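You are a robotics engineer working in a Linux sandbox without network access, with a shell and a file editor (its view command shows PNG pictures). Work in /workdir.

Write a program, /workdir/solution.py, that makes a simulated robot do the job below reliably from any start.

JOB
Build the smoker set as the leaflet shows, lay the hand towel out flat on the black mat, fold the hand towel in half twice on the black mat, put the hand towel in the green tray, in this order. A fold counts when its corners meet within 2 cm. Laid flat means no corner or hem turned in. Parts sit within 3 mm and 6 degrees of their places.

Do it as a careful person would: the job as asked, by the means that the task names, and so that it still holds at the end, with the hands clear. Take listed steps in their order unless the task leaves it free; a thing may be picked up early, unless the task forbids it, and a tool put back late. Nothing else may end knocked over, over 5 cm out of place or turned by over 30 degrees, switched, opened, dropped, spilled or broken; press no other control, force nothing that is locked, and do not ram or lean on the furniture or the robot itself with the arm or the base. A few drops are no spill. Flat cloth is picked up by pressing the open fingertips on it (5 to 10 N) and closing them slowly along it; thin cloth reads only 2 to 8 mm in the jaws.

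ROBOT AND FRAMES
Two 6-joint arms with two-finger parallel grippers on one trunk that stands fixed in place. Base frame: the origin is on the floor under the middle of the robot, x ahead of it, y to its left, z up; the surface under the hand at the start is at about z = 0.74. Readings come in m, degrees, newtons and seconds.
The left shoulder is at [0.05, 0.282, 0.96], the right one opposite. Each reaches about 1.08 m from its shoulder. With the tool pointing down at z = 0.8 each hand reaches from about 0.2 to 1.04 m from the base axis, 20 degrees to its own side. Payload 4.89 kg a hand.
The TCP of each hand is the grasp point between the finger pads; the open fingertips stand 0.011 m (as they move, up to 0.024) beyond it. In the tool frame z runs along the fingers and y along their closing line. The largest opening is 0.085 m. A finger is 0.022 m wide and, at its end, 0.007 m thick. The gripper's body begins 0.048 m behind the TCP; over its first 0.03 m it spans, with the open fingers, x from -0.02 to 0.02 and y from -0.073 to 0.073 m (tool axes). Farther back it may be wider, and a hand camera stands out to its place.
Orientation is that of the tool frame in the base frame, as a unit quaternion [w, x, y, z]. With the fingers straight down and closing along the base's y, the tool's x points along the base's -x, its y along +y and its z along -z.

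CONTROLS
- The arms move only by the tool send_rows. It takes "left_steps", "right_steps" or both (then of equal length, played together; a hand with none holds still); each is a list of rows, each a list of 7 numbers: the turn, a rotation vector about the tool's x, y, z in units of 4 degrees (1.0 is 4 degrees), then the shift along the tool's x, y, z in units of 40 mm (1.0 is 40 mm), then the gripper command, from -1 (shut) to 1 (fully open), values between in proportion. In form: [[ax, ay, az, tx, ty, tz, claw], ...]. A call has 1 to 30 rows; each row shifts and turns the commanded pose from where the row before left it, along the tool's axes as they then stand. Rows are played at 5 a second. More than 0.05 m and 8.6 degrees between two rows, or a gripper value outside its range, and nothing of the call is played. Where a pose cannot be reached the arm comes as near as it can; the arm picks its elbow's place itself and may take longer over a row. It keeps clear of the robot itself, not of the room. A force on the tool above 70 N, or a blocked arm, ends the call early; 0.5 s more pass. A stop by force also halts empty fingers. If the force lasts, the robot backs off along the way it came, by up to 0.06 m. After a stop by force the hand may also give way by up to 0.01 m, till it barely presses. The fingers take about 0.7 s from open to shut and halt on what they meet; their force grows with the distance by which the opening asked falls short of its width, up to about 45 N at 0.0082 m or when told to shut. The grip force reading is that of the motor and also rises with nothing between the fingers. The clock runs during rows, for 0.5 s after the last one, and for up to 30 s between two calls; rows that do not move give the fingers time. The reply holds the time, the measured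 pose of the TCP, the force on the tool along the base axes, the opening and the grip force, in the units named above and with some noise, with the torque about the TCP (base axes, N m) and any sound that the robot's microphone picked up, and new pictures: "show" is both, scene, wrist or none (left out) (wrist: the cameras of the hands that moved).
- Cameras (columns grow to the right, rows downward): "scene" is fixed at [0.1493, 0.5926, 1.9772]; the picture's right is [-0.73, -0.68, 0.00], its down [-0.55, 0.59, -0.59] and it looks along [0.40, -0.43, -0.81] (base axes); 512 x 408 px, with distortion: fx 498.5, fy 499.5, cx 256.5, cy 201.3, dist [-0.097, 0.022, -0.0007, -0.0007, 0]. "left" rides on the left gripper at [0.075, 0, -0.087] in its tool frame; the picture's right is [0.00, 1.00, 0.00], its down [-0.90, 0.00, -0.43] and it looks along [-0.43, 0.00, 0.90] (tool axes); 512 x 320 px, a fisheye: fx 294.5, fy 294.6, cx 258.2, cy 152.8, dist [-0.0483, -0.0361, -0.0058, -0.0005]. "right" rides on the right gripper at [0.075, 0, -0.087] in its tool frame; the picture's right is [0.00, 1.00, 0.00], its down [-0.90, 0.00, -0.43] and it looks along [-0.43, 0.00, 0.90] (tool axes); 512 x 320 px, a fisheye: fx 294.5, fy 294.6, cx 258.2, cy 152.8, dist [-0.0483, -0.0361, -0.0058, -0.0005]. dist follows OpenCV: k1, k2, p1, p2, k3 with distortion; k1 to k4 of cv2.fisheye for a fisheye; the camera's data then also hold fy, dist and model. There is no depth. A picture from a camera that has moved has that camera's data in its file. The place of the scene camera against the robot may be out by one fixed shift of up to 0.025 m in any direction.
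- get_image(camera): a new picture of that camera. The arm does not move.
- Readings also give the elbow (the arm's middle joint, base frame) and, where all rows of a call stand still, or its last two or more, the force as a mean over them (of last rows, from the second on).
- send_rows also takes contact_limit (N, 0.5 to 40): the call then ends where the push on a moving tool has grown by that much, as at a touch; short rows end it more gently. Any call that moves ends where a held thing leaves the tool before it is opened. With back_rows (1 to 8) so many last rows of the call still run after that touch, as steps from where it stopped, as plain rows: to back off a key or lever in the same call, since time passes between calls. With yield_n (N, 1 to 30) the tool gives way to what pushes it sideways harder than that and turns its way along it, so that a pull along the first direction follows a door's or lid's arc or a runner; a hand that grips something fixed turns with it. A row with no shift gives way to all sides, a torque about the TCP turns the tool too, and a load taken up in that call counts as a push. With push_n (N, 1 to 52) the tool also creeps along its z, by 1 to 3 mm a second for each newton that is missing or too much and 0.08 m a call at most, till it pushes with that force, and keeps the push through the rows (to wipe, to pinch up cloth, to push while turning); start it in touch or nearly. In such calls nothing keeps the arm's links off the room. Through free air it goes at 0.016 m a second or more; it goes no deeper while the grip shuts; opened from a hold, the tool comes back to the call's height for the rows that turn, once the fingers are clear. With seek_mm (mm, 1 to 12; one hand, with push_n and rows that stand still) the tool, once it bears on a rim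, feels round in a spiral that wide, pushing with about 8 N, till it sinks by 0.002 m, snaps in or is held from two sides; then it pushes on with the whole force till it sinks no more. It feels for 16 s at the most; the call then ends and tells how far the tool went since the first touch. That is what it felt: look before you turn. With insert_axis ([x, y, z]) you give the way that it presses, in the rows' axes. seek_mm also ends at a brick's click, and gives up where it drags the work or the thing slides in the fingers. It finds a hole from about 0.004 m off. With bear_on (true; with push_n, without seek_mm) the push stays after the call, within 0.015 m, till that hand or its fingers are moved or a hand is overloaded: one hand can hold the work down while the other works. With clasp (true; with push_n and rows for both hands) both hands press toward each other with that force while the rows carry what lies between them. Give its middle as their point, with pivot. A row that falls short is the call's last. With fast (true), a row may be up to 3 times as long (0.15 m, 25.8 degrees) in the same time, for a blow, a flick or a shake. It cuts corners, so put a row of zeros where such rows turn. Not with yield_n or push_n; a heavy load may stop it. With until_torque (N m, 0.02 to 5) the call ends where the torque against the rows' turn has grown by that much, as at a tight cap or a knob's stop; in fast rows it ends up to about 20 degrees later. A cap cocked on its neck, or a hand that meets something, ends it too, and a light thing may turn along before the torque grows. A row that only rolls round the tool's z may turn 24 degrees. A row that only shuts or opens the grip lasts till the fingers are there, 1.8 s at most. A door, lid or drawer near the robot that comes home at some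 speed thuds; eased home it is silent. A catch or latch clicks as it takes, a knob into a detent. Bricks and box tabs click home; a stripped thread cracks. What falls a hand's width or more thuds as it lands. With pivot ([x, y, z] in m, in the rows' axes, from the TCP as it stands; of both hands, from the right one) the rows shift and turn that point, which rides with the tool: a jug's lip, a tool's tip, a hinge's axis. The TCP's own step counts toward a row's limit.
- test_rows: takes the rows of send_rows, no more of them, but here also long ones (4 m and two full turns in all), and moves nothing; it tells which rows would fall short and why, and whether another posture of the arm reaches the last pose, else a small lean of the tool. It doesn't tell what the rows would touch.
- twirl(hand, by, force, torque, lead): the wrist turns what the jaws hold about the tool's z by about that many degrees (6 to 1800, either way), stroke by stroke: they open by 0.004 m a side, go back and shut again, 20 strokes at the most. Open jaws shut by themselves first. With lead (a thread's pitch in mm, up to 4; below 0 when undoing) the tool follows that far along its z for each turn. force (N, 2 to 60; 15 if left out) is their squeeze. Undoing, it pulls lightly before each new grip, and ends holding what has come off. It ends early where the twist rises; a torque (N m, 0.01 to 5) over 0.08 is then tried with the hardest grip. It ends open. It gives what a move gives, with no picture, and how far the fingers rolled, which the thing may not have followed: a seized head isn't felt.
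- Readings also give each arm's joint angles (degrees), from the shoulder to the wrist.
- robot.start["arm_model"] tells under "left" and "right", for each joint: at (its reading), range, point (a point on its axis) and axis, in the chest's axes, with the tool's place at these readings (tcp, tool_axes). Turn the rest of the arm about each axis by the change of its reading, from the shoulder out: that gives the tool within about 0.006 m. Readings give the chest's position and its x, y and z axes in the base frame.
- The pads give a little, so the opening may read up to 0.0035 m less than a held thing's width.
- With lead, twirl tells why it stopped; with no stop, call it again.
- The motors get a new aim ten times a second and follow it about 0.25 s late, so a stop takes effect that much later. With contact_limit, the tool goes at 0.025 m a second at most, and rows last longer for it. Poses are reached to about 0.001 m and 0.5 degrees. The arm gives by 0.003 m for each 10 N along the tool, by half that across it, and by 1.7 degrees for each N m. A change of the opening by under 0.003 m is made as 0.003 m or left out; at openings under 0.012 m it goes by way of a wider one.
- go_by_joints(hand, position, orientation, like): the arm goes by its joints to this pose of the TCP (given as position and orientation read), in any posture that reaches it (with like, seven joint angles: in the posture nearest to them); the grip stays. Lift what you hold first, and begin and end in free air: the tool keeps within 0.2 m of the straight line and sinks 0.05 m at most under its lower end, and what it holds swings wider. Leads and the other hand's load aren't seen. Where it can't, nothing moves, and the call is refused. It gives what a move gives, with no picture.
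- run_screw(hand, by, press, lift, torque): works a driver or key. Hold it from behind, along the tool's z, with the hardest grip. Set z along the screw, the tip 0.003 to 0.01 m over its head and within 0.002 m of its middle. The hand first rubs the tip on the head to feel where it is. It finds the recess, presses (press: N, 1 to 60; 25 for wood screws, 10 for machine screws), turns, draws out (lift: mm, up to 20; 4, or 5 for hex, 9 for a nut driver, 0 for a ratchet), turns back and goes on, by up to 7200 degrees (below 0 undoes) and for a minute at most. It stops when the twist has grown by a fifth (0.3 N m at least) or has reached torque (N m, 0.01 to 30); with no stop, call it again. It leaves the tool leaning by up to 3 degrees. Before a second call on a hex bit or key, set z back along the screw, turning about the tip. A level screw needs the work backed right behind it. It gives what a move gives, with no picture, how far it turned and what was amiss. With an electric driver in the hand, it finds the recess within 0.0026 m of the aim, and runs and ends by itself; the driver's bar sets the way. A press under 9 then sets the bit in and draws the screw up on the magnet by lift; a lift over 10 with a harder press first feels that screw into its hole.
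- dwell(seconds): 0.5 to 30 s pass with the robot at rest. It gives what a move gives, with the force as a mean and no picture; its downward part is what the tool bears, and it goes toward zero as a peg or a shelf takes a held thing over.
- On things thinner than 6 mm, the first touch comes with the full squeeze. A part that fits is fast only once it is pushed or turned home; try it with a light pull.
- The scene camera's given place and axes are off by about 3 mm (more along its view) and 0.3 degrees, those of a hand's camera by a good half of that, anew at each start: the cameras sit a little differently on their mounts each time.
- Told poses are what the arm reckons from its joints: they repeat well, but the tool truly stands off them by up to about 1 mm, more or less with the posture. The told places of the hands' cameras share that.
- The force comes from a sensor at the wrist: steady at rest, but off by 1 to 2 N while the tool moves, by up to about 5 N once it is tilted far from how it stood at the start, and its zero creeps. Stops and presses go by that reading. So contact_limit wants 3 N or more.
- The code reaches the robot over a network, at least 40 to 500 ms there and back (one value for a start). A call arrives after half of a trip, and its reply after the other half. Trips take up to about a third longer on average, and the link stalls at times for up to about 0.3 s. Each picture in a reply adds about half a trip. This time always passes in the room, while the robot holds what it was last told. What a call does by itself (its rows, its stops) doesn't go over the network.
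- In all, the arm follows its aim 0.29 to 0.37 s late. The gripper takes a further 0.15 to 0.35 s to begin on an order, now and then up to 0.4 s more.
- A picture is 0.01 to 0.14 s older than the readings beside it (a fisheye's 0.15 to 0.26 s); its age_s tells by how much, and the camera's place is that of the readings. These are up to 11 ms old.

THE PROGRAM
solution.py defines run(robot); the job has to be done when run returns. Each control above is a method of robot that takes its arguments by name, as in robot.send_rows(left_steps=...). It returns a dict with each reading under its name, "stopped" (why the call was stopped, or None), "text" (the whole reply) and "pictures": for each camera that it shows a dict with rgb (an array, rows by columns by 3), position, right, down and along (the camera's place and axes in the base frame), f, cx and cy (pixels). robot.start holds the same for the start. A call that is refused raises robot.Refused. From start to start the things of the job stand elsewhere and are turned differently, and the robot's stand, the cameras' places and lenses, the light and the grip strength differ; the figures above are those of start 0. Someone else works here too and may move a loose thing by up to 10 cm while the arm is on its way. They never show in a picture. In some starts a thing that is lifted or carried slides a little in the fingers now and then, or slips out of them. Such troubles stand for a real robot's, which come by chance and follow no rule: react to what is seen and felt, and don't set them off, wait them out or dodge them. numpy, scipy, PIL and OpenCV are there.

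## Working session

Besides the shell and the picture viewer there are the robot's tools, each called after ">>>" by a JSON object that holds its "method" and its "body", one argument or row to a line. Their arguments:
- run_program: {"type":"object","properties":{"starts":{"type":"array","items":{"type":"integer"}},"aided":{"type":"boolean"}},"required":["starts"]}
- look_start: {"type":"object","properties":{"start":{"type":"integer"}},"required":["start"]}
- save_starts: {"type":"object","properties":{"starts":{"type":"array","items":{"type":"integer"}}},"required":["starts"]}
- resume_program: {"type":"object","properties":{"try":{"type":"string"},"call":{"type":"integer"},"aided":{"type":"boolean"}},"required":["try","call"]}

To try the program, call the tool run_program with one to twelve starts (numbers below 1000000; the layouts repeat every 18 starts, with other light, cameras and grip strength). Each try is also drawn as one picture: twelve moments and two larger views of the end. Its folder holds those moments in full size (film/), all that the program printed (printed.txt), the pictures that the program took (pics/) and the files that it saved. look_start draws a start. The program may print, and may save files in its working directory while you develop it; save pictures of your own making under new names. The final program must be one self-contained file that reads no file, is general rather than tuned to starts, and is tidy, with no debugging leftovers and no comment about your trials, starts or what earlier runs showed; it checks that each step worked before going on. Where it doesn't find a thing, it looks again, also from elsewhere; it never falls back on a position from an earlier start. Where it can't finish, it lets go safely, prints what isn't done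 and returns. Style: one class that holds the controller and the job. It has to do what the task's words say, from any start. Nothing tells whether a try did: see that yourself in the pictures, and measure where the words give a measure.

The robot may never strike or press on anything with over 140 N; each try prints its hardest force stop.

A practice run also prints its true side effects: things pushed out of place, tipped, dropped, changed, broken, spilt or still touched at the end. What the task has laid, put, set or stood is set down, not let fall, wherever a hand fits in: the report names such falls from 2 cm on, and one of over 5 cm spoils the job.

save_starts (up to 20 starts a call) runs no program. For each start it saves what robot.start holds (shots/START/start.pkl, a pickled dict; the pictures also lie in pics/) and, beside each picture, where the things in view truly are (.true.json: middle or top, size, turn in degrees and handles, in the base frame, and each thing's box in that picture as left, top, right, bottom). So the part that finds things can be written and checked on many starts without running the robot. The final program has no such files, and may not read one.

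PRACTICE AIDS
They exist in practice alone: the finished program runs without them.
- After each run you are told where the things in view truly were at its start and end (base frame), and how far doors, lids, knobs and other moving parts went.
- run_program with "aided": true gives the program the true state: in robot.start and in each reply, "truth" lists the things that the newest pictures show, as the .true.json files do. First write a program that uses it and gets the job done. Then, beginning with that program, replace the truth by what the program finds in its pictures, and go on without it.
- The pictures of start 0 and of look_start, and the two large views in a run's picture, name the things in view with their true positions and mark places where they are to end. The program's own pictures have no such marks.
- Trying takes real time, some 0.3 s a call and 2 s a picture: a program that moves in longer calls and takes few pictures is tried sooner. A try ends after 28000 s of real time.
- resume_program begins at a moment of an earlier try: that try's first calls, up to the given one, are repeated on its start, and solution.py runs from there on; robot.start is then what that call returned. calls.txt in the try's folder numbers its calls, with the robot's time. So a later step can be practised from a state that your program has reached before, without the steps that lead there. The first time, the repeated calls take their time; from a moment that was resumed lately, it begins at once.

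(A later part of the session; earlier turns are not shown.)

```bash
cd /workdir && cat src/00_head* src/10_motion* src/20_vision*
```

```text
"""Builds the smoker set, then spreads the hand towel, folds it twice and puts it in the tray."""
import functools
import itertools

import cv2
import numpy as np
from scipy import ndimage
from scipy.optimize import least_squares
from scipy.spatial.transform import Rotation

HANDS = ("left", "right")
SIDE = {"left": 1, "right": -1}
OTHER = {"left": "right", "right": "left"}
UP = np.array([0.0, 0.0, 1.0])
FINGERS_DOWN = np.diag([-1.0, 1.0, -1.0])
CAMERA_AT = np.array([0.075, 0.0, -0.087])
OPEN = 0.085
UPPER_ARM, FOREARM = 0.425, 0.392
FULL_STRETCH = 0.809
FULL_ROLL = 168
TABLE = 0.74

MAT = np.array([0.336, 0.356])
MAT_THICKNESS = 0.002
TRAY = np.array([0.195, 0.195])
TRAY_HEIGHT = 0.02
TRAY_WALL = 0.005
TRAY_FLOOR = 0.002
TOWEL = 0.277
FOLD_BITE = (0.042, 0.007, 1.0)
STAND_HEIGHT = 0.27
BOARD = np.array([0.236, 0.09])
BOARD_TOP = 0.015
RECESS_SPACING = 0.0811
STONE = 0.024
STONE_DROP = 0.0195
TIN_PLAIN_SIDE = 133

# The parts in the leaflet's order. "rims" and "feet" are circles (radius, height) that show all round, and on the
# camera's side only. The fingertips go down to the height "tips", where the part is "width" across. A part's foot
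# ends at the height "seat" over the foot of the thing that it goes "on". One that isn't round has a "period" of turn.
PARTS = {
    "coaster": dict(radius=0.0295, height=0.016, width=0.059, tips=0.0105, on="board", seat=0.008,
                    rims=((0.0293, 0.016), (0.0267, 0.016)), feet=((0.029, 0.0005),)),
    "glass": dict(radius=0.031, height=0.08, width=0.061, tips=0.055, on="coaster", seat=0.004,
                  rims=((0.0313, 0.08), (0.0285, 0.08)), feet=()),
    "stone": dict(radius=0.017, height=STONE, width=STONE, tips=0.0185, on="glass", seat=0.012, period=90),
    "top": dict(radius=0.036, height=0.038, width=0.045, tips=0.022, on="glass", seat=0.072,
                rims=((0.0134, 0.037), (0.0223, 0.038), (0.036, 0.017)), feet=((0.0365, 0.0085),)),
    "basket": dict(radius=0.0165, height=0.023, width=0.032, tips=0.014, on="top", seat=0.026,
                   rims=((0.0168, 0.023), (0.0145, 0.023)), feet=((0.012, 0.0005),)),
    "lid": dict(radius=0.0225, height=0.034, width=0.044, tips=0.005, on="top", seat=0.038,
                rims=((0.022, 0.018), (0.009, 0.0315)), feet=((0.0225, 0.0005),)),
    "tin": dict(radius=0.022, height=0.047, width=0.043, tips=0.028, on="board", seat=0.008, period=360,
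                rims=((0.0211, 0.047),), feet=((0.0204, 0.0005), (0.021, 0.038))),
    "dish": dict(radius=0.025, height=0.028, width=0.049, tips=0.016, on="board", seat=0.008,
                 rims=((0.0226, 0.0275), (0.0249, 0.027)), feet=((0.0206, 0.0005),)),
}
SEARCH_ORDER = ("board", "glass", "top", "dish", "coaster", "tin", "basket", "lid", "stone")


def unit(vector):
    return np.asarray(vector, float) / (np.linalg.norm(vector, axis=-1, keepdims=True) + 1e-12)


def heading(degrees):
    return np.array([np.cos(np.radians(degrees)), np.sin(np.radians(degrees))])


def bearing(vector):
    return np.degrees(np.arctan2(vector[1], vector[0]))


def wrap(degrees, period=360.0):
    return (degrees + period / 2) % period - period / 2


def at(xy, z):
    """Points with the given plan positions and height."""
    xy = np.asarray(xy, float)[..., :2]
    return np.concatenate([xy, np.broadcast_to(np.asarray(z, float)[..., None], xy.shape[:-1] + (1,))], -1)


def turn(axis, degrees):
    return Rotation.from_rotvec(unit(axis) * np.radians(degrees)).as_matrix()


def axes(yaw):
    """Rows: the plan directions ahead and to the left of a frame turned by yaw."""
    return np.array([heading(yaw), heading(yaw + 90)])


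def downward(yaw=0.0, lean=0.0, toward=0.0):
    """Tool axes with the fingers down, turned by yaw, their tips leaning toward a bearing."""
    return turn(at(heading(toward - 90), 0), lean) @ turn(UP, yaw) @ FINGERS_DOWN


def tip_length(gap):
    """How far the fingertips stand beyond the TCP at an opening."""
    return np.sqrt(0.0575 ** 2 - (gap / 2 - 0.0055) ** 2) - 0.033


def project(picture, points):
    offset = np.asarray(points, float) - picture["position"]
    x, y, z = (offset @ np.asarray(picture[name]) for name in ("right", "down", "along"))
    k = picture["dist"]
    radius = np.hypot(x, y) + 1e-12
    angle = np.minimum(np.arctan2(radius, z), 1.25)
    if picture["model"] == "fisheye":
        a2 = angle ** 2
        scale = angle * (1 + a2 * (k[0] + a2 * (k[1] + a2 * (k[2] + a2 * k[3])))) / radius
    else:
        slope = np.tan(np.minimum(angle, 0.95))
        scale = slope * (1 + slope ** 2 * (k[0] + slope ** 2 * (k[1] + slope ** 2 * k[4]))) / radius
    return np.stack([picture["f"] * x * scale + picture["cx"], picture["fy"] * y * scale + picture["cy"]], -1)


def sample(image, pixels):
    """Image values at pixel positions of any shape; zero outside the image."""
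    flat = np.asarray(pixels, np.float32).reshape(-1, 2)
    count = len(flat)
    table = np.zeros((-(-count // 1024) * 1024, 2), np.float32)
    table[:count] = flat
    values = cv2.remap(image, table.reshape(-1, 1024, 2), None, cv2.INTER_LINEAR)
    return values.reshape((-1,) + image.shape[2:])[:count].reshape(pixels.shape[:-1] + image.shape[2:])


def plan_grid(centre, half, pitch, yaw=0.0):
    """Plan positions of a raster round a centre; its rows run ahead, its columns to the left."""
    ahead, left = (np.arange(-round(h / pitch), round(h / pitch) + 1) * pitch for h in np.broadcast_to(half, 2))
    return np.asarray(centre)[:2] + np.stack(np.meshgrid(ahead, left, indexing="ij"), -1) @ axes(yaw)


def within(points, centre, yaw, size, margin=0.0):
    """Whether plan points lie in a rectangle."""
    local = (np.asarray(points)[..., :2] - centre) @ axes(yaw).T
    return np.all(np.abs(local) <= np.asarray(size) / 2 + margin, -1)


def disc(radius):
    size = 2 * int(round(radius)) + 1
    return cv2.getStructuringElement(cv2.MORPH_ELLIPSE, (size, size))


def rectangle_edges(size, z, count=14, part=0.9):
    """Edge samples along the sides of a level rectangle: each a point, a tangent and the side it shows to."""
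    edges = np.zeros((4, count, 3, 3))
    for side, (axis, sign) in zip(edges, itertools.product((0, 1), (-1, 1))):
        side[:, 0, axis] = sign * size[axis] / 2
        side[:, 0, 1 - axis] = np.linspace(-part, part, count) * size[1 - axis] / 2
        side[:, 0, 2] = z
        side[:, 1, 1 - axis] = 1
    return edges.reshape(-1, 3, 3)


def circle_edges(radius, z, centre=(0.0, 0.0), foot=False, count=36):
    """Edge samples round a level circle; a foot shows only to its outside."""
    radial = heading(np.arange(count) * 360 / count).T
    return np.stack([at(radial * radius + centre, z), at(radial[:, ::-1] * [-1, 1], 0), at(radial * foot, 0)], 1)


def edges_of(name):
    """The edge samples of the board or a part, from the middle of its foot."""
    if name == "board":
        recesses = ((-RECESS_SPACING, 0.02225), (0.0, 0.0305), (RECESS_SPACING, 0.02225))
        return np.concatenate([rectangle_edges(BOARD, BOARD_TOP)]
                              + [circle_edges(radius, BOARD_TOP, (along, 0)) for along, radius in recesses])
    if name == "stone":
        top, foot = (rectangle_edges((STONE - 0.0005,) * 2, z, 9, 0.75) for z in (STONE - 0.0005, 0.0005))
        foot[:, 2, :2] = np.sign(foot[:, 0, :2]) * (1 - foot[:, 1, :2])
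        return np.concatenate([top, foot])
    return np.concatenate([circle_edges(*rim) for rim in PARTS[name]["rims"]]
                          + [circle_edges(*foot, foot=True) for foot in PARTS[name]["feet"]])


def height_of(name):
    return {"tray": TRAY_HEIGHT, "board": BOARD_TOP}.get(name) or PARTS[name]["height"]


def finger_points(gap):
    """Points on the outside of the fingers, in the tool frame."""
    tip = tip_length(gap)
    levels = [(tip, 0.011, gap / 2), (tip, 0.011, gap / 2 + 0.007), (tip - 0.015, 0.011, gap / 2 + 0.009),
              (tip - 0.03, 0.012, gap / 2 + 0.018), (tip - 0.045, 0.016, gap / 2 + 0.031),
              (-0.05, 0.02, gap / 2 + 0.032)]
    return np.array([(sx * x, sy * y, z) for z, x, y in levels for sx in (-1, 0, 1) for sy in (-1, 1)])


def hand_points(gap):
    """Points on the outside of a hand and its camera, in the tool frame."""
    knuckles = list(itertools.product((-0.02, 0.02), (-0.073, -0.035, 0, 0.035, 0.073), (-0.05, -0.08)))
    body = [circle_edges(radius, z, count=24)[:, 0] for radius, z in ((0.054, -0.08), (0.054, -0.14), (0.054, -0.2), (0.06, -0.26))]
    camera = CAMERA_AT + list(itertools.product((-0.022, 0.022), (-0.022, 0, 0.022), (-0.022, 0.022)))
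    return np.concatenate([finger_points(gap), knuckles, *body, camera])


class Job:
    """Controls the two arms and does the whole job."""

    def __init__(self, robot):
        self.robot = robot
        self.state = robot.start
        self.gap = {hand: OPEN for hand in HANDS}
        self.mount = {hand: np.zeros(3) for hand in HANDS}
        self.wood_tint = {}
        self.table = TABLE
        self.mat = self.mat_yaw = None
        self.table_near = self.table_left = None
        self.places = {}
        self.seated = []
        self.load = np.zeros((0, 3))
        self.stands = None
        self.random = np.random.default_rng(0)

    # ------------------------------------------------------------------ moving

    def pose(self, hand):
        w, x, y, z = self.state[hand + "_orientation"]
        return np.array(self.state[hand + "_position"]), Rotation.from_quat([x, y, z, w]).as_matrix()

    def opening(self, hand):
        return self.state[hand + "_finger_gap"]

    @staticmethod
    def shoulder(hand):
        return np.array([0.06, 0.42 * SIDE[hand], 0.96])

    def wrist(self, hand, position, frame):
        """The three wrist joints, from the tool's side on, and the level direction across the arm's plane."""
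        last = position - 0.242 * frame[:, 2]
        out = last - self.shoulder(hand)
        swing = bearing(out) + SIDE[hand] * np.degrees(np.arcsin(min(1, 0.133 / np.hypot(*out[:2]))))
        across = at(heading(swing + 90), 0)
        middle = last - 0.1 * unit(np.cross(frame[:, 2], across))
        return last, middle, middle + 0.133 * SIDE[hand] * across, across

    def posture(self, hand, position, frame):
        """For a pose of the tool, how far upper arm and forearm must stretch, and the last joint's angle."""
        *_, first, across = self.wrist(hand, position, frame)
        return np.linalg.norm(first - self.shoulder(hand)), bearing((across @ frame[:, 1], -across @ frame[:, 0]))

    def arm_balls(self, hand, position, frame, *_):
        """Balls (x, y, z, radius) that cover an arm and its hand."""
        last, middle, first, across = self.wrist(hand, position, frame)
        shoulder, inward = self.shoulder(hand), -0.138 * SIDE[hand] * across
        stretch, line = np.linalg.norm(first - shoulder), unit(first - shoulder)
        along = min(UPPER_ARM, (UPPER_ARM ** 2 - FOREARM ** 2 + stretch ** 2) / (2 * stretch))
        elbow = shoulder + along * line + np.sqrt(UPPER_ARM ** 2 - along ** 2) * np.cross(line, across)
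        tool = position + np.array([(0, 0, 0), (0, 0, -0.08), (0, 0.05, -0.05), (0, -0.05, -0.05), CAMERA_AT]) @ frame.T
        links = ((shoulder + inward, elbow + inward, 0.066), (elbow + inward, elbow, 0.06), (elbow, first, 0.045),
                 (first - inward / 7, middle, 0.045), (middle, last, 0.045), (last - 0.02 * frame[:, 2], tool[1], 0.05),
                 (tool[2], tool[3], 0.025), (tool[0], tool[1], 0.02), (tool[4], tool[1], 0.03))
        return np.concatenate([np.linspace([*start, radius], [*end, radius], 9) for start, end, radius in links])

    def arms_apart(self, poses):
        """The least distance between the arms, with the hands at {hand: (position, axes)} or where they are."""
        left, right = (self.arm_balls(hand, *(poses.get(hand) or self.pose(hand))) for hand in HANDS)
        return (np.linalg.norm(left[:, None, :3] - right[:, :3], axis=-1) - left[:, None, 3] - right[:, 3]).min()

    def room_along(self, ways):
        return min(self.arms_apart(dict(zip(ways, poses))) for poses in zip(*ways.values()))

    def reaches(self, hand, position, frame, *_):
        """Whether the arm gets to a pose with some bend left in its elbow and some turn in its wrist."""
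        stretch, roll = self.posture(hand, position, frame)
        return stretch < FULL_STRETCH and abs(roll) < FULL_ROLL

    def within_reach(self, hand, point, frame, beyond=0.0):
        """The pose with a point so far along the fingers, leaned outward and rolled back as little as the arm needs."""
        outward = at(heading(bearing(point - self.shoulder(hand)) - 90), 0)
        for lean in range(0, 62, 2):
            leaned = turn(outward, lean) @ frame
            position = point - beyond * leaned[:, 2]
            stretch, roll = self.posture(hand, position, leaned)
            if stretch < FULL_STRETCH:
                break
        return position, leaned @ turn(UP, roll - np.clip(roll, -FULL_ROLL, FULL_ROLL))

    def turning(self, hand, start, goal):
        """The tilt and the roll from one pose to another; the roll goes the way round that the wrist's range allows."""
        relative = start[1].T @ goal[1]
        tilt = Rotation.align_vectors([relative[:, 2]], [UP])[0]
        roll = bearing(tilt.inv().apply(relative[:, 0]))
        expected = self.posture(hand, *start[:2])[1] - self.posture(hand, *goal[:2])[1]
        return tilt.as_rotvec(), expected + wrap(roll - expected)

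    def waypoints(self, legs, step, starts=None):
        """One (position, axes, gap) a row for each hand that the legs name."""
        hands = [hand for hand in HANDS if any(hand in leg for leg in legs)]
        now = {hand: (*(starts[hand] if starts else self.pose(hand)), self.gap[hand]) for hand in hands}
        ways = {hand: [] for hand in hands}
        for leg in legs:
            goal, turns, count = {}, {}, leg.get("rows", 1)
            for hand, old in now.items():
                asked = (*leg.get(hand, ()), None, None, None)
                goal[hand] = tuple(o if a is None else a for o, a in zip(old, asked))
                tilt, roll = turns[hand] = self.turning(hand, old, goal[hand])
                count = max(count, np.linalg.norm(goal[hand][0] - old[0]) / leg.get("step", step),
                            np.hypot(np.degrees(np.linalg.norm(tilt)), roll) / 8)
            count = int(np.ceil(count - 1e-6))
            for hand, old in now.items():
                tilt, roll = turns[hand]
                for part in np.arange(1, count + 1) / count:
                    ways[hand].append((old[0] + (goal[hand][0] - old[0]) * part,
                                       old[1] @ Rotation.from_rotvec(tilt * part).as_matrix() @ turn(UP, roll * part),
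                                       old[2] + (goal[hand][2] - old[2]) * part))
            now = goal
        return ways

    @staticmethod
    def rows(start, way):
        rows = []
        for (position, frame, *_), (ahead, turned, gap) in zip([start] + way, way):
< truncated lines 314-420 >
..._clearance(*pose) > 0.015:
                break
        return self.look({hand: pose}, 0.125)[0]

    @staticmethod
    def rectify(picture, grid, z):
        """The colours of a level raster as a picture shows them, and where it shows them."""
        pixels = project(picture, at(grid, z))
        return sample(picture["colour"], pixels), sample(picture["clear"], pixels) > 0.99

    @staticmethod
    def tints(colour):
        """Brightness, red against blue, and green against both, as logarithms."""
        red, green, blue = np.moveaxis(np.log(colour + 4), -1, 0)
        return green, red - blue, 2 * green - red - blue

    @staticmethod
    def edge_strength(picture, edges):
        """For edge samples, how well an edge of the picture runs along each, and whether it is in view."""
        points, tangents, sides = np.moveaxis(edges, -2, 0)
        pixels = project(picture, points)
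        along = unit(project(picture, points + 0.001 * tangents) - pixels)
        dx, dy = (sample(slope, pixels) for slope in picture["slopes"])
        across = np.linalg.norm(dx * along[..., 1:] - dy * along[..., :1], axis=-1)
        astray = np.linalg.norm(dx * along[..., :1] + dy * along[..., 1:], axis=-1)
        sight = unit(picture["position"] - points)
        seen = (sample(picture["clear"], pixels) > 0.99) & ((sight * sides).sum(-1) >= 0.12 * sides.any(-1))
        return (across - astray) / (across + astray + 0.08) * seen, seen

    def edge_score(self, pictures, edges, places, frames):
        """How well edge samples fit the pictures when they are put at each place with each set of axes."""
        placed = edges @ np.swapaxes(frames, -1, -2)[..., None, :, :] + places[..., None, None, :] * [[1], [0], [0]]
        results = [self.edge_strength(picture, placed) for picture in pictures]
        seen = sum(result[1].sum(-1) for result in results)
        return sum(result[0].sum(-1) for result in results) / np.maximum(seen, 0.5 * len(edges))

    def outline_score(self, pictures, edges, poses):
        """The edge score of a level thing at each (x, y, z, yaw)."""
        frames = Rotation.from_rotvec(np.radians(poses[:, 3:]) * UP).as_matrix()
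        return self.edge_score(pictures, edges, poses[:, :3], frames)

    def fit_outline(self, pictures, edges, pose, steps, rounds=3, span=3):
        return self.climb(lambda poses: self.outline_score(pictures, edges, poses), pose, steps, rounds, span)

    @staticmethod
    def edge_field(pictures, grid, z):
        """The edges that the pictures agree on in a level raster, as complex numbers of twice their direction."""
        field, weight = 0, 0
        for picture in pictures:
            pixels = project(picture, at(grid, z))
            ahead, left = np.gradient(np.log(sample(picture["colour"], pixels) + 12), axis=(0, 1))
            doubled = ((ahead + 1j * left) ** 2).sum(-1)
            size = np.sqrt(np.abs(doubled)) + 1e-6
            seen = cv2.erode(sample(picture["clear"], pixels), disc(1)) > 0.99
            field, weight = field + seen * doubled / size / (size + 0.08), weight + seen
        return field / np.maximum(weight, 1.5)

    def likely_poses(self, fields, grid, edges, yaws, count):
        """The (x, y, z, yaw) at which a level outline best matches edge fields, given by height."""
        pitch = np.linalg.norm(grid[1, 0] - grid[0, 0])
        edges = edges[~edges[:, 2].any(-1)]
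        reach = int(np.linalg.norm(edges[:, 0, :2], axis=1).max() / pitch) + 2
        matches = np.zeros((len(yaws),) + grid.shape[:2], np.float32)
        for match, yaw in zip(matches, yaws):
            for z in np.unique(edges[:, 0, 2]):
                level = edges[edges[:, 0, 2] == z][:, :2, :2] @ axes(yaw)
                cells = tuple((level[:, 0] / pitch).round().astype(int).T + reach)
                kernel = np.zeros((2 * reach + 1,) * 2, complex)
                np.add.at(kernel, cells, -(level[:, 1] @ [1, 1j]) ** 2)
                for part in (np.real, np.imag):
                    match += cv2.filter2D(part(fields(z)).astype(np.float32), -1, part(kernel).astype(np.float32),
                                          borderType=cv2.BORDER_CONSTANT)
        best = matches.max(0)
        peaks = np.argwhere(best == ndimage.maximum_filter(best, 9))
        peaks = peaks[np.argsort(-best[tuple(peaks.T)])[:count]]
        return [np.array([*grid[a, b], self.table, yaws[matches[:, a, b].argmax()]]) for a, b in peaks]

    @staticmethod
    def climb(score, start, steps, rounds, span=3):
        """Maximises a score on ever finer rasters round a start. Returns the place and its score."""
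        best = np.array(start, float)
        offsets = np.array(list(itertools.product(*[range(-span, span + 1) if s else [0] for s in steps])))
        for count in range(rounds):
            tried = best + offsets * np.asarray(steps) / 2 ** count
            values = score(tried)
            best = tried[np.argmax(values)]
        return best, values.max()

    def on_mat(self, ahead, left):
        return self.mat + np.array([ahead, left]) @ axes(self.mat_yaw)

    def in_mat_frame(self, points):
        return (np.asarray(points)[..., :2] - self.mat) @ axes(self.mat_yaw).T

    def find_mat(self, pictures):
        """Finds the dark mat on the lighter table. Returns its (x, y, z, yaw), or None."""
        grid = plan_grid([0.75, 0.1], (0.55, 1.1), 0.01)
        darkness, weight = np.zeros((2,) + grid.shape[:2], np.float32)
        for picture in pictures:
            colour, seen = self.rectify(picture, grid, self.table)
            light = self.tints(colour)[0]
            if seen.sum() > 200:
                trust = 1.0 if picture["camera"] in HANDS else 0.4
                darkness += trust * seen * np.clip((np.percentile(light[seen], 75) - light - 0.5) * 4, -1, 1)
                weight += trust * seen
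        darkness /= np.maximum(weight, 1)
        patch = plan_grid([0, 0], 0.3, 0.01)
        found = []
        for yaw in range(-40, 41, 5):
            inside = within(patch, 0, yaw, MAT, -0.005)
            border = within(patch, 0, yaw, MAT, 0.03) & ~within(patch, 0, yaw, MAT, 0.005)
            kernel = (inside / inside.sum() - border / border.sum()).astype(np.float32)
            match = cv2.filter2D(darkness, -1, kernel, borderType=cv2.BORDER_CONSTANT)
            found.append((match.max(), *grid[np.unravel_index(match.argmax(), match.shape)], yaw))
        match, x, y, yaw = max(found)
        if match < 0.7:
            return None
        close = [picture for picture in pictures if picture["camera"] in HANDS]
        edges = rectangle_edges(MAT, MAT_THICKNESS)
        return self.fit_outline(close, edges, (x, y, self.table, yaw), (0.003, 0.003, 0, 1), 3, 5)[0]

    def find_tray(self, pictures):
        """Finds the green tray. Returns its (x, y, z, yaw), or None."""
        grid = plan_grid(self.mat, (0.5, 0.8), 0.005)
        green, weight = np.zeros((2,) + grid.shape[:2], np.float32)
        for picture in pictures:
            colour, seen = self.rectify(picture, grid, self.table + TRAY_HEIGHT / 2)
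            green += seen * np.where(self.tints(colour)[2] > 0.55, 1, -1)
            weight += seen
        green /= np.maximum(weight, 1)
        patch = plan_grid([0, 0], 0.17, 0.005)
        found = []
        for yaw in range(-45, 45, 5):
            inside = within(patch, 0, yaw, TRAY)
            border = within(patch, 0, yaw, TRAY, 0.02) & ~inside
            rim = inside & ~within(patch, 0, yaw, TRAY, -0.015)
            kernel = (0.5 * inside / inside.sum() + 0.5 * rim / rim.sum() - border / border.sum()).astype(np.float32)
            match = cv2.filter2D(green, -1, kernel, borderType=cv2.BORDER_CONSTANT)
            found.append((match.max(), *grid[np.unravel_index(match.argmax(), match.shape)], yaw))
        match, x, y, yaw = max(found)
        if match < 0.6:
            return None
        edges = rectangle_edges(TRAY - 0.002, TRAY_HEIGHT, part=0.8)
        return self.fit_outline(pictures, edges, (x, y, self.table, yaw), (0.002, 0.002, 0, 1), 2)[0]

    def on_table(self, points, margin=0.0):
        local = self.in_mat_frame(points)
        return (local[..., 0] > self.table_near + margin) & (local[..., 1] < self.table_left - margin)

    def find_table_edges(self, pictures):
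        """The table's near edge and left end in the mat's frame: where it turns dark beyond the mat."""
        edges = []
        for axis, sign, span, across in ((0, -1, (0.176, 0.4), (-0.17, 0.17)), (1, 1, (0.25, 0.8), (-0.17, 0.3))):
            out = sign * np.arange(*span, 0.002)
            local = np.stack(np.meshgrid(out, np.linspace(*across, 40), indexing="ij"), -1)
            grid = self.mat + (local[..., ::-1] if axis else local) @ axes(self.mat_yaw)
            drops = []
            for picture in pictures:
                colour, seen = self.rectify(picture, grid, self.table)
                red = np.log(colour[..., 0] + 4)
                drops.append(np.ma.array(red[:-4] - red[4:], mask=~(seen[:-4] & seen[4:])))
            drops = np.ma.concatenate(drops, 1)
            drop = np.ma.median(drops, 1).filled(0) * (drops.count(1) > 10)
            edges.append(out[drop.argmax() + 2] if drop.max() > 0.25 else out[-1])
        self.table_near, self.table_left = edges

    def pale_things(self, pictures, grid, z):
        """Where all pictures that show a point of a level raster see cloth or card, and where any shows it."""
        pale, shown = np.ones(grid.shape[:2], bool), np.zeros(grid.shape[:2], bool)
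        top = plan_grid(self.mat, (0.3, 0.7), 0.005, self.mat_yaw)
        top = top[self.on_table(top, 0.005) & ~within(top, self.mat, self.mat_yaw, MAT, 0.005)]
        over_mat = within(grid, self.mat, self.mat_yaw, MAT, -0.005)
        for picture in pictures:
            colour, seen = self.rectify(picture, top, self.table)
            light, warmth, green = self.tints(colour[seen])
            tint = self.wood_tint.get(picture["camera"], 0.5)
            wood = (warmth > tint - 0.2) & (np.abs(green) < 0.25)
            if wood.sum() > 60:
                level, tint = np.median(light[wood]), np.median(warmth[wood])
                self.wood_tint.setdefault(picture["camera"], tint)
            else:
                level = np.percentile(self.tints(picture["colour"])[0], 90) - 0.35
            colour, seen = self.rectify(picture, grid, z)
            light, warmth, green = self.tints(colour)
            white = (warmth > tint - 0.65) & (warmth < tint - 0.17) & (light > level - 0.45) & (np.abs(green) < 0.3)
            pale &= np.where(over_mat, light > level - 0.2, white) | ~seen
            shown |= seen
        for name in self.places.keys() - {"tray"}:
            pale &= self.beside(grid, name) > 0.006
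        return pale & shown, shown

    def find_stands(self, pictures):
        """For each strip of the table, how far ahead the foot of a standing card is (in the mat's frame)."""
        grid = plan_grid(self.on_mat(0.25, -0.2), (0.25, 0.8), 0.004, self.mat_yaw)
        local = self.in_mat_frame(grid)
        pale = self.pale_things(pictures, grid, self.table)[0] & self.on_table(grid, 0.01)
        pale = cv2.morphologyEx(pale.astype(np.uint8), cv2.MORPH_OPEN, disc(1))
        labels, count = ndimage.label(cv2.morphologyEx(pale, cv2.MORPH_CLOSE, disc(3)))
        feet = np.full(grid.shape[1], 9.0)
        for label in range(1, count + 1):
            card = labels == label
            if card.sum() * 0.004 ** 2 > 0.006 and local[card][:, 0].max() > 0.25:
                feet = np.minimum(feet, np.where(card, local[..., 0], 9.0).min(0))
        feet = ndimage.maximum_filter1d(ndimage.minimum_filter1d(feet, 21), 21)
        self.stands = local[0, :, 1], ndimage.minimum_filter1d(feet, 3)

    def behind_stands(self, points):
        """How far plan points lie beyond the foot of a standing card."""
        local = self.in_mat_frame(points)
        strips, feet = self.stands
        return local[..., 0] - feet[np.clip(np.searchsorted(strips, local[..., 1]), 0, len(feet) - 1)]

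    def clearance(self, points, skip=()):
        """The least distance of some points from the standing cards, the tray, the board and the parts."""
        gaps = [np.ones(1)]
        if self.stands is not None:
            height = points[:, 2] - self.table
            gaps.append(np.maximum(0.59 * height - 0.81 * self.behind_stands(points), height - STAND_HEIGHT))
        for name, place in self.places.items():
            if name not in skip:
                aside = self.beside(points, name)
                if name == "tray":
                    aside = np.maximum(aside, -aside - TRAY_WALL)
                gaps.append(np.maximum(aside, points[:, 2] - place[2] - height_of(name)))
        return min(gap.min() for gap in gaps)

    def beside(self, points, name):
        """How far plan points lie outside the tray, the board or a part."""
        place = self.places[name]
        local = (np.asarray(points)[..., :2] - place[:2]) @ axes(place[3]).T
        if name in PARTS:
            return np.linalg.norm(local, axis=-1) - PARTS[name]["radius"]
        return (np.abs(local) - (TRAY if name == "tray" else BOARD) / 2).max(-1)

    def hand_clearance(self, position, frame, gap, skip=()):
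        return self.clearance(position + np.concatenate([hand_points(gap), self.load]) @ frame.T, skip)

    def survey(self):
        """Finds the mat, the table's edges, the standing cards, the tray, the board and the parts."""
        pictures = [self.develop(camera, raw) for camera, raw in self.state["pictures"].items()]
        mat = self.find_mat(pictures)
        for shift in (0.0, 0.25, -0.25):
            if mat is None:
                targets = {hand: at([0.68, shift + 0.25 * SIDE[hand]], self.table) for hand in HANDS}
                pictures += self.look({hand: self.view_pose(hand, targets[hand], 0.5) for hand in HANDS})
                mat = self.find_mat(pictures)
        if mat is None:
            raise RuntimeError("the black mat was not found")
        self.mat, self.mat_yaw = mat[:2], mat[3]
        pictures = [picture for picture in pictures if picture["camera"] in HANDS]
        stops = (((-0.1, 0.14), (-0.09, -0.27)), ((-0.06, 0.36), (-0.09, -0.5)),
                 ((0.15, 0.34), (0.11, -0.5)), ((0.12, 0.14), (0.11, -0.27)))
        for spots in stops:
            pictures += self.look({hand: self.view_pose(hand, at(self.on_mat(*spot), self.table), distance)
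                                   for hand, spot, distance in zip(HANDS, spots, (0.43, 0.38))})
        self.find_table_edges(pictures)
        left, right = ([picture for picture in pictures if picture["camera"] == hand] for hand in HANDS)
        self.find_things(right, ["board"])
        self.find_stands(pictures)
        self.find_things(right, PARTS)
        tray = self.find_tray(left)
        if tray is not None:
            self.places["tray"] = tray
```

```bash
cd /workdir && sed -n 95,155p src/10_motion.py; sed -n 1,50p src/20_vision.py
```

```text
    @staticmethod
    def rows(start, way):
        rows = []
        for (position, frame, *_), (ahead, turned, gap) in zip([start] + way, way):
            spin = np.degrees(Rotation.from_matrix(frame.T @ turned).as_rotvec()) / 4
            shift = frame.T @ (ahead - position) / 0.04
            rows.append([float(v) for v in (*spin, *shift, np.clip(2 * gap / OPEN - 1, -1, 1))])
        return rows

    def move(self, *legs, step=0.04, **options):
        """Plays legs, each {hand: (position, axes, gap)} with None for 'as it is'. True if the hands got there."""
        ways = self.waypoints(legs, step)
        if self.room_along(ways) < min(0.025, self.arms_apart({}) - 0.002):
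            return False
        rows = {hand: self.rows(self.pose(hand), way) for hand, way in ways.items()}
        count = len(next(iter(ways.values())))
        for first in range(0, count, 30):
            steps = {hand + "_steps": rows[hand][first:first + 30] for hand in ways}
            self.state = self.robot.send_rows(**steps, **options)
            aims = {hand: way[:first + 30][-1] for hand, way in ways.items()}
            self.gap.update({hand: aim[2] for hand, aim in aims.items()})
            if self.state["stopped"] or any(np.linalg.norm(aim[0] - self.pose(hand)[0]) > 0.025 for hand, aim in aims.items()):
                return False
        return True

    def travel(self, goals, height=0.24, step=0.04, rests=1):
        """Takes hands to {hand: (position, axes, gap)}: up, across at the least clear level over a height, and down."""
        for level in self.table + np.arange(height, 0.38, 0.015):
            rise, cross = {}, {}
            for hand, (position, frame, *gap) in goals.items():
                start, held = self.pose(hand)
                rise[hand] = self.within_reach(hand, at(start, max(start[2], level)), held)
                cross[hand] = (*self.within_reach(hand, at(position, max(position[2], level)), frame), *gap)
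            ways = self.waypoints([cross], 0.02, rise).values()
            if all(self.hand_clearance(*pose) > 0.012 for way in ways for pose in way):
                break
        return self.move(rise, cross, goals, {"rows": rests}, step=step)

    @staticmethod
    def yaw_of(frame):
        """The turn of a downward tool about the vertical."""
        upright = Rotation.align_vectors([-UP], [frame[:, 2]])[0].as_matrix() @ frame
        return bearing(-upright[:, 0])

    def rest(self, *hands):
        """Parks hands high at their own sides, out of the other's way."""
        goals = {hand: (np.array([0.5, SIDE[hand] * max(0.42, SIDE[hand] * self.mat[1] + 0.4), self.table + 0.3]),
                        downward(), OPEN) for hand in hands}
        goals = {hand: goal for hand, goal in goals.items() if np.linalg.norm(goal[0] - self.pose(hand)[0]) > 0.02}
        if goals and not self.travel(goals):
            for hand in [*goals, *goals]:
                self.travel({hand: goals[hand]})

    def approach(self, goals, height, rests=1):
        """Travels with empty hands; if that fails, goes again by way of the parking places."""
        if self.travel(goals, height, rests=rests):
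            return True
        self.rest(*HANDS)
        return self.travel(goals, height, rests=rests)

    # ------------------------------------------------------------------ seeing

    def develop(self, camera, raw):
        """Adds to a picture what the finders need: colours, gradients and the pixels clear of the fingers."""
        picture = {**raw, **{k: np.array(raw[k], float) for k in ("position", "right", "down", "along")}}
        picture["camera"] = camera
        colour = cv2.GaussianBlur(np.asarray(raw["rgb"]).astype(np.float32), (0, 0), 0.7)
        clear = np.zeros(colour.shape[:2], np.uint8)
        clear[3:-3, 3:-3] = 1
        if camera in HANDS:
            position, frame = picture["tool"] = self.pose(camera)
            picture["position"] += frame @ self.mount[camera]
            gap = self.opening(camera)
            inside = [(0.011, gap / 2, tip_length(gap) - 0.038), (0.02, 0.3 * gap + 0.003, -0.055)]
            finger = np.concatenate([finger_points(gap)[1::2], inside])
            for side in (-1, 1):
                pixels = project(picture, position + finger * [1, side, 1] @ frame.T)
                cv2.fillConvexPoly(clear, cv2.convexHull(pixels.astype(np.int32)), 0)
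            clear = cv2.erode(clear, disc(4))
            clear[3:7, 7:-7] = clear[7, 7:-7]
        picture["colour"] = colour
        picture["clear"] = clear.astype(np.float32)
        level = np.log(colour + 12)
        picture["slopes"] = [cv2.Sobel(level, cv2.CV_32F, dx, 1 - dx, scale=1 / 8) for dx in (1, 0)]
        return picture

    def snap(self, camera):
        return self.develop(camera, self.robot.get_image(camera=camera)["pictures"][camera])

    def view_pose(self, hand, target, distance, yaw=0.0, slant=16.5, tilt=0.0):
        """A pose from which the hand's camera sees a point, its sight slanted that far from the fingers' way."""
        sight = turn([0, 1, 0], -slant) @ UP
        outward = at(heading(bearing(target - self.shoulder(hand)) - 90), 0)
        for lean in range(0, 62, 2):
            frame = turn(outward, lean) @ downward(yaw, tilt, yaw)
            position = target - frame @ (sight * distance + CAMERA_AT)
            if self.posture(hand, position, frame)[0] < FULL_STRETCH:
                break
        return position, frame, OPEN

    def look(self, views, height=0.24):
        """Takes hands to their viewing poses and returns their pictures."""
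        self.approach(views, height, 2)
        return [self.snap(hand) for hand in views]

    def close_look(self, target, yaw=0.0, distance=0.17, slant=16.5, hand="right", tilt=0.0):
        """A hand's picture of a point, from as near and from as near that yaw as there is room."""
        options = itertools.product((0, 0.03, 0.06, 0.1, 0.15, 0.2), (0, 30, -30, 60, -60, 90, -90))
        for farther, swing in sorted(options, key=lambda option: option[0] + abs(option[1]) / 600):
            pose = self.view_pose(hand, target, distance + farther, yaw + swing, slant, tilt)
```

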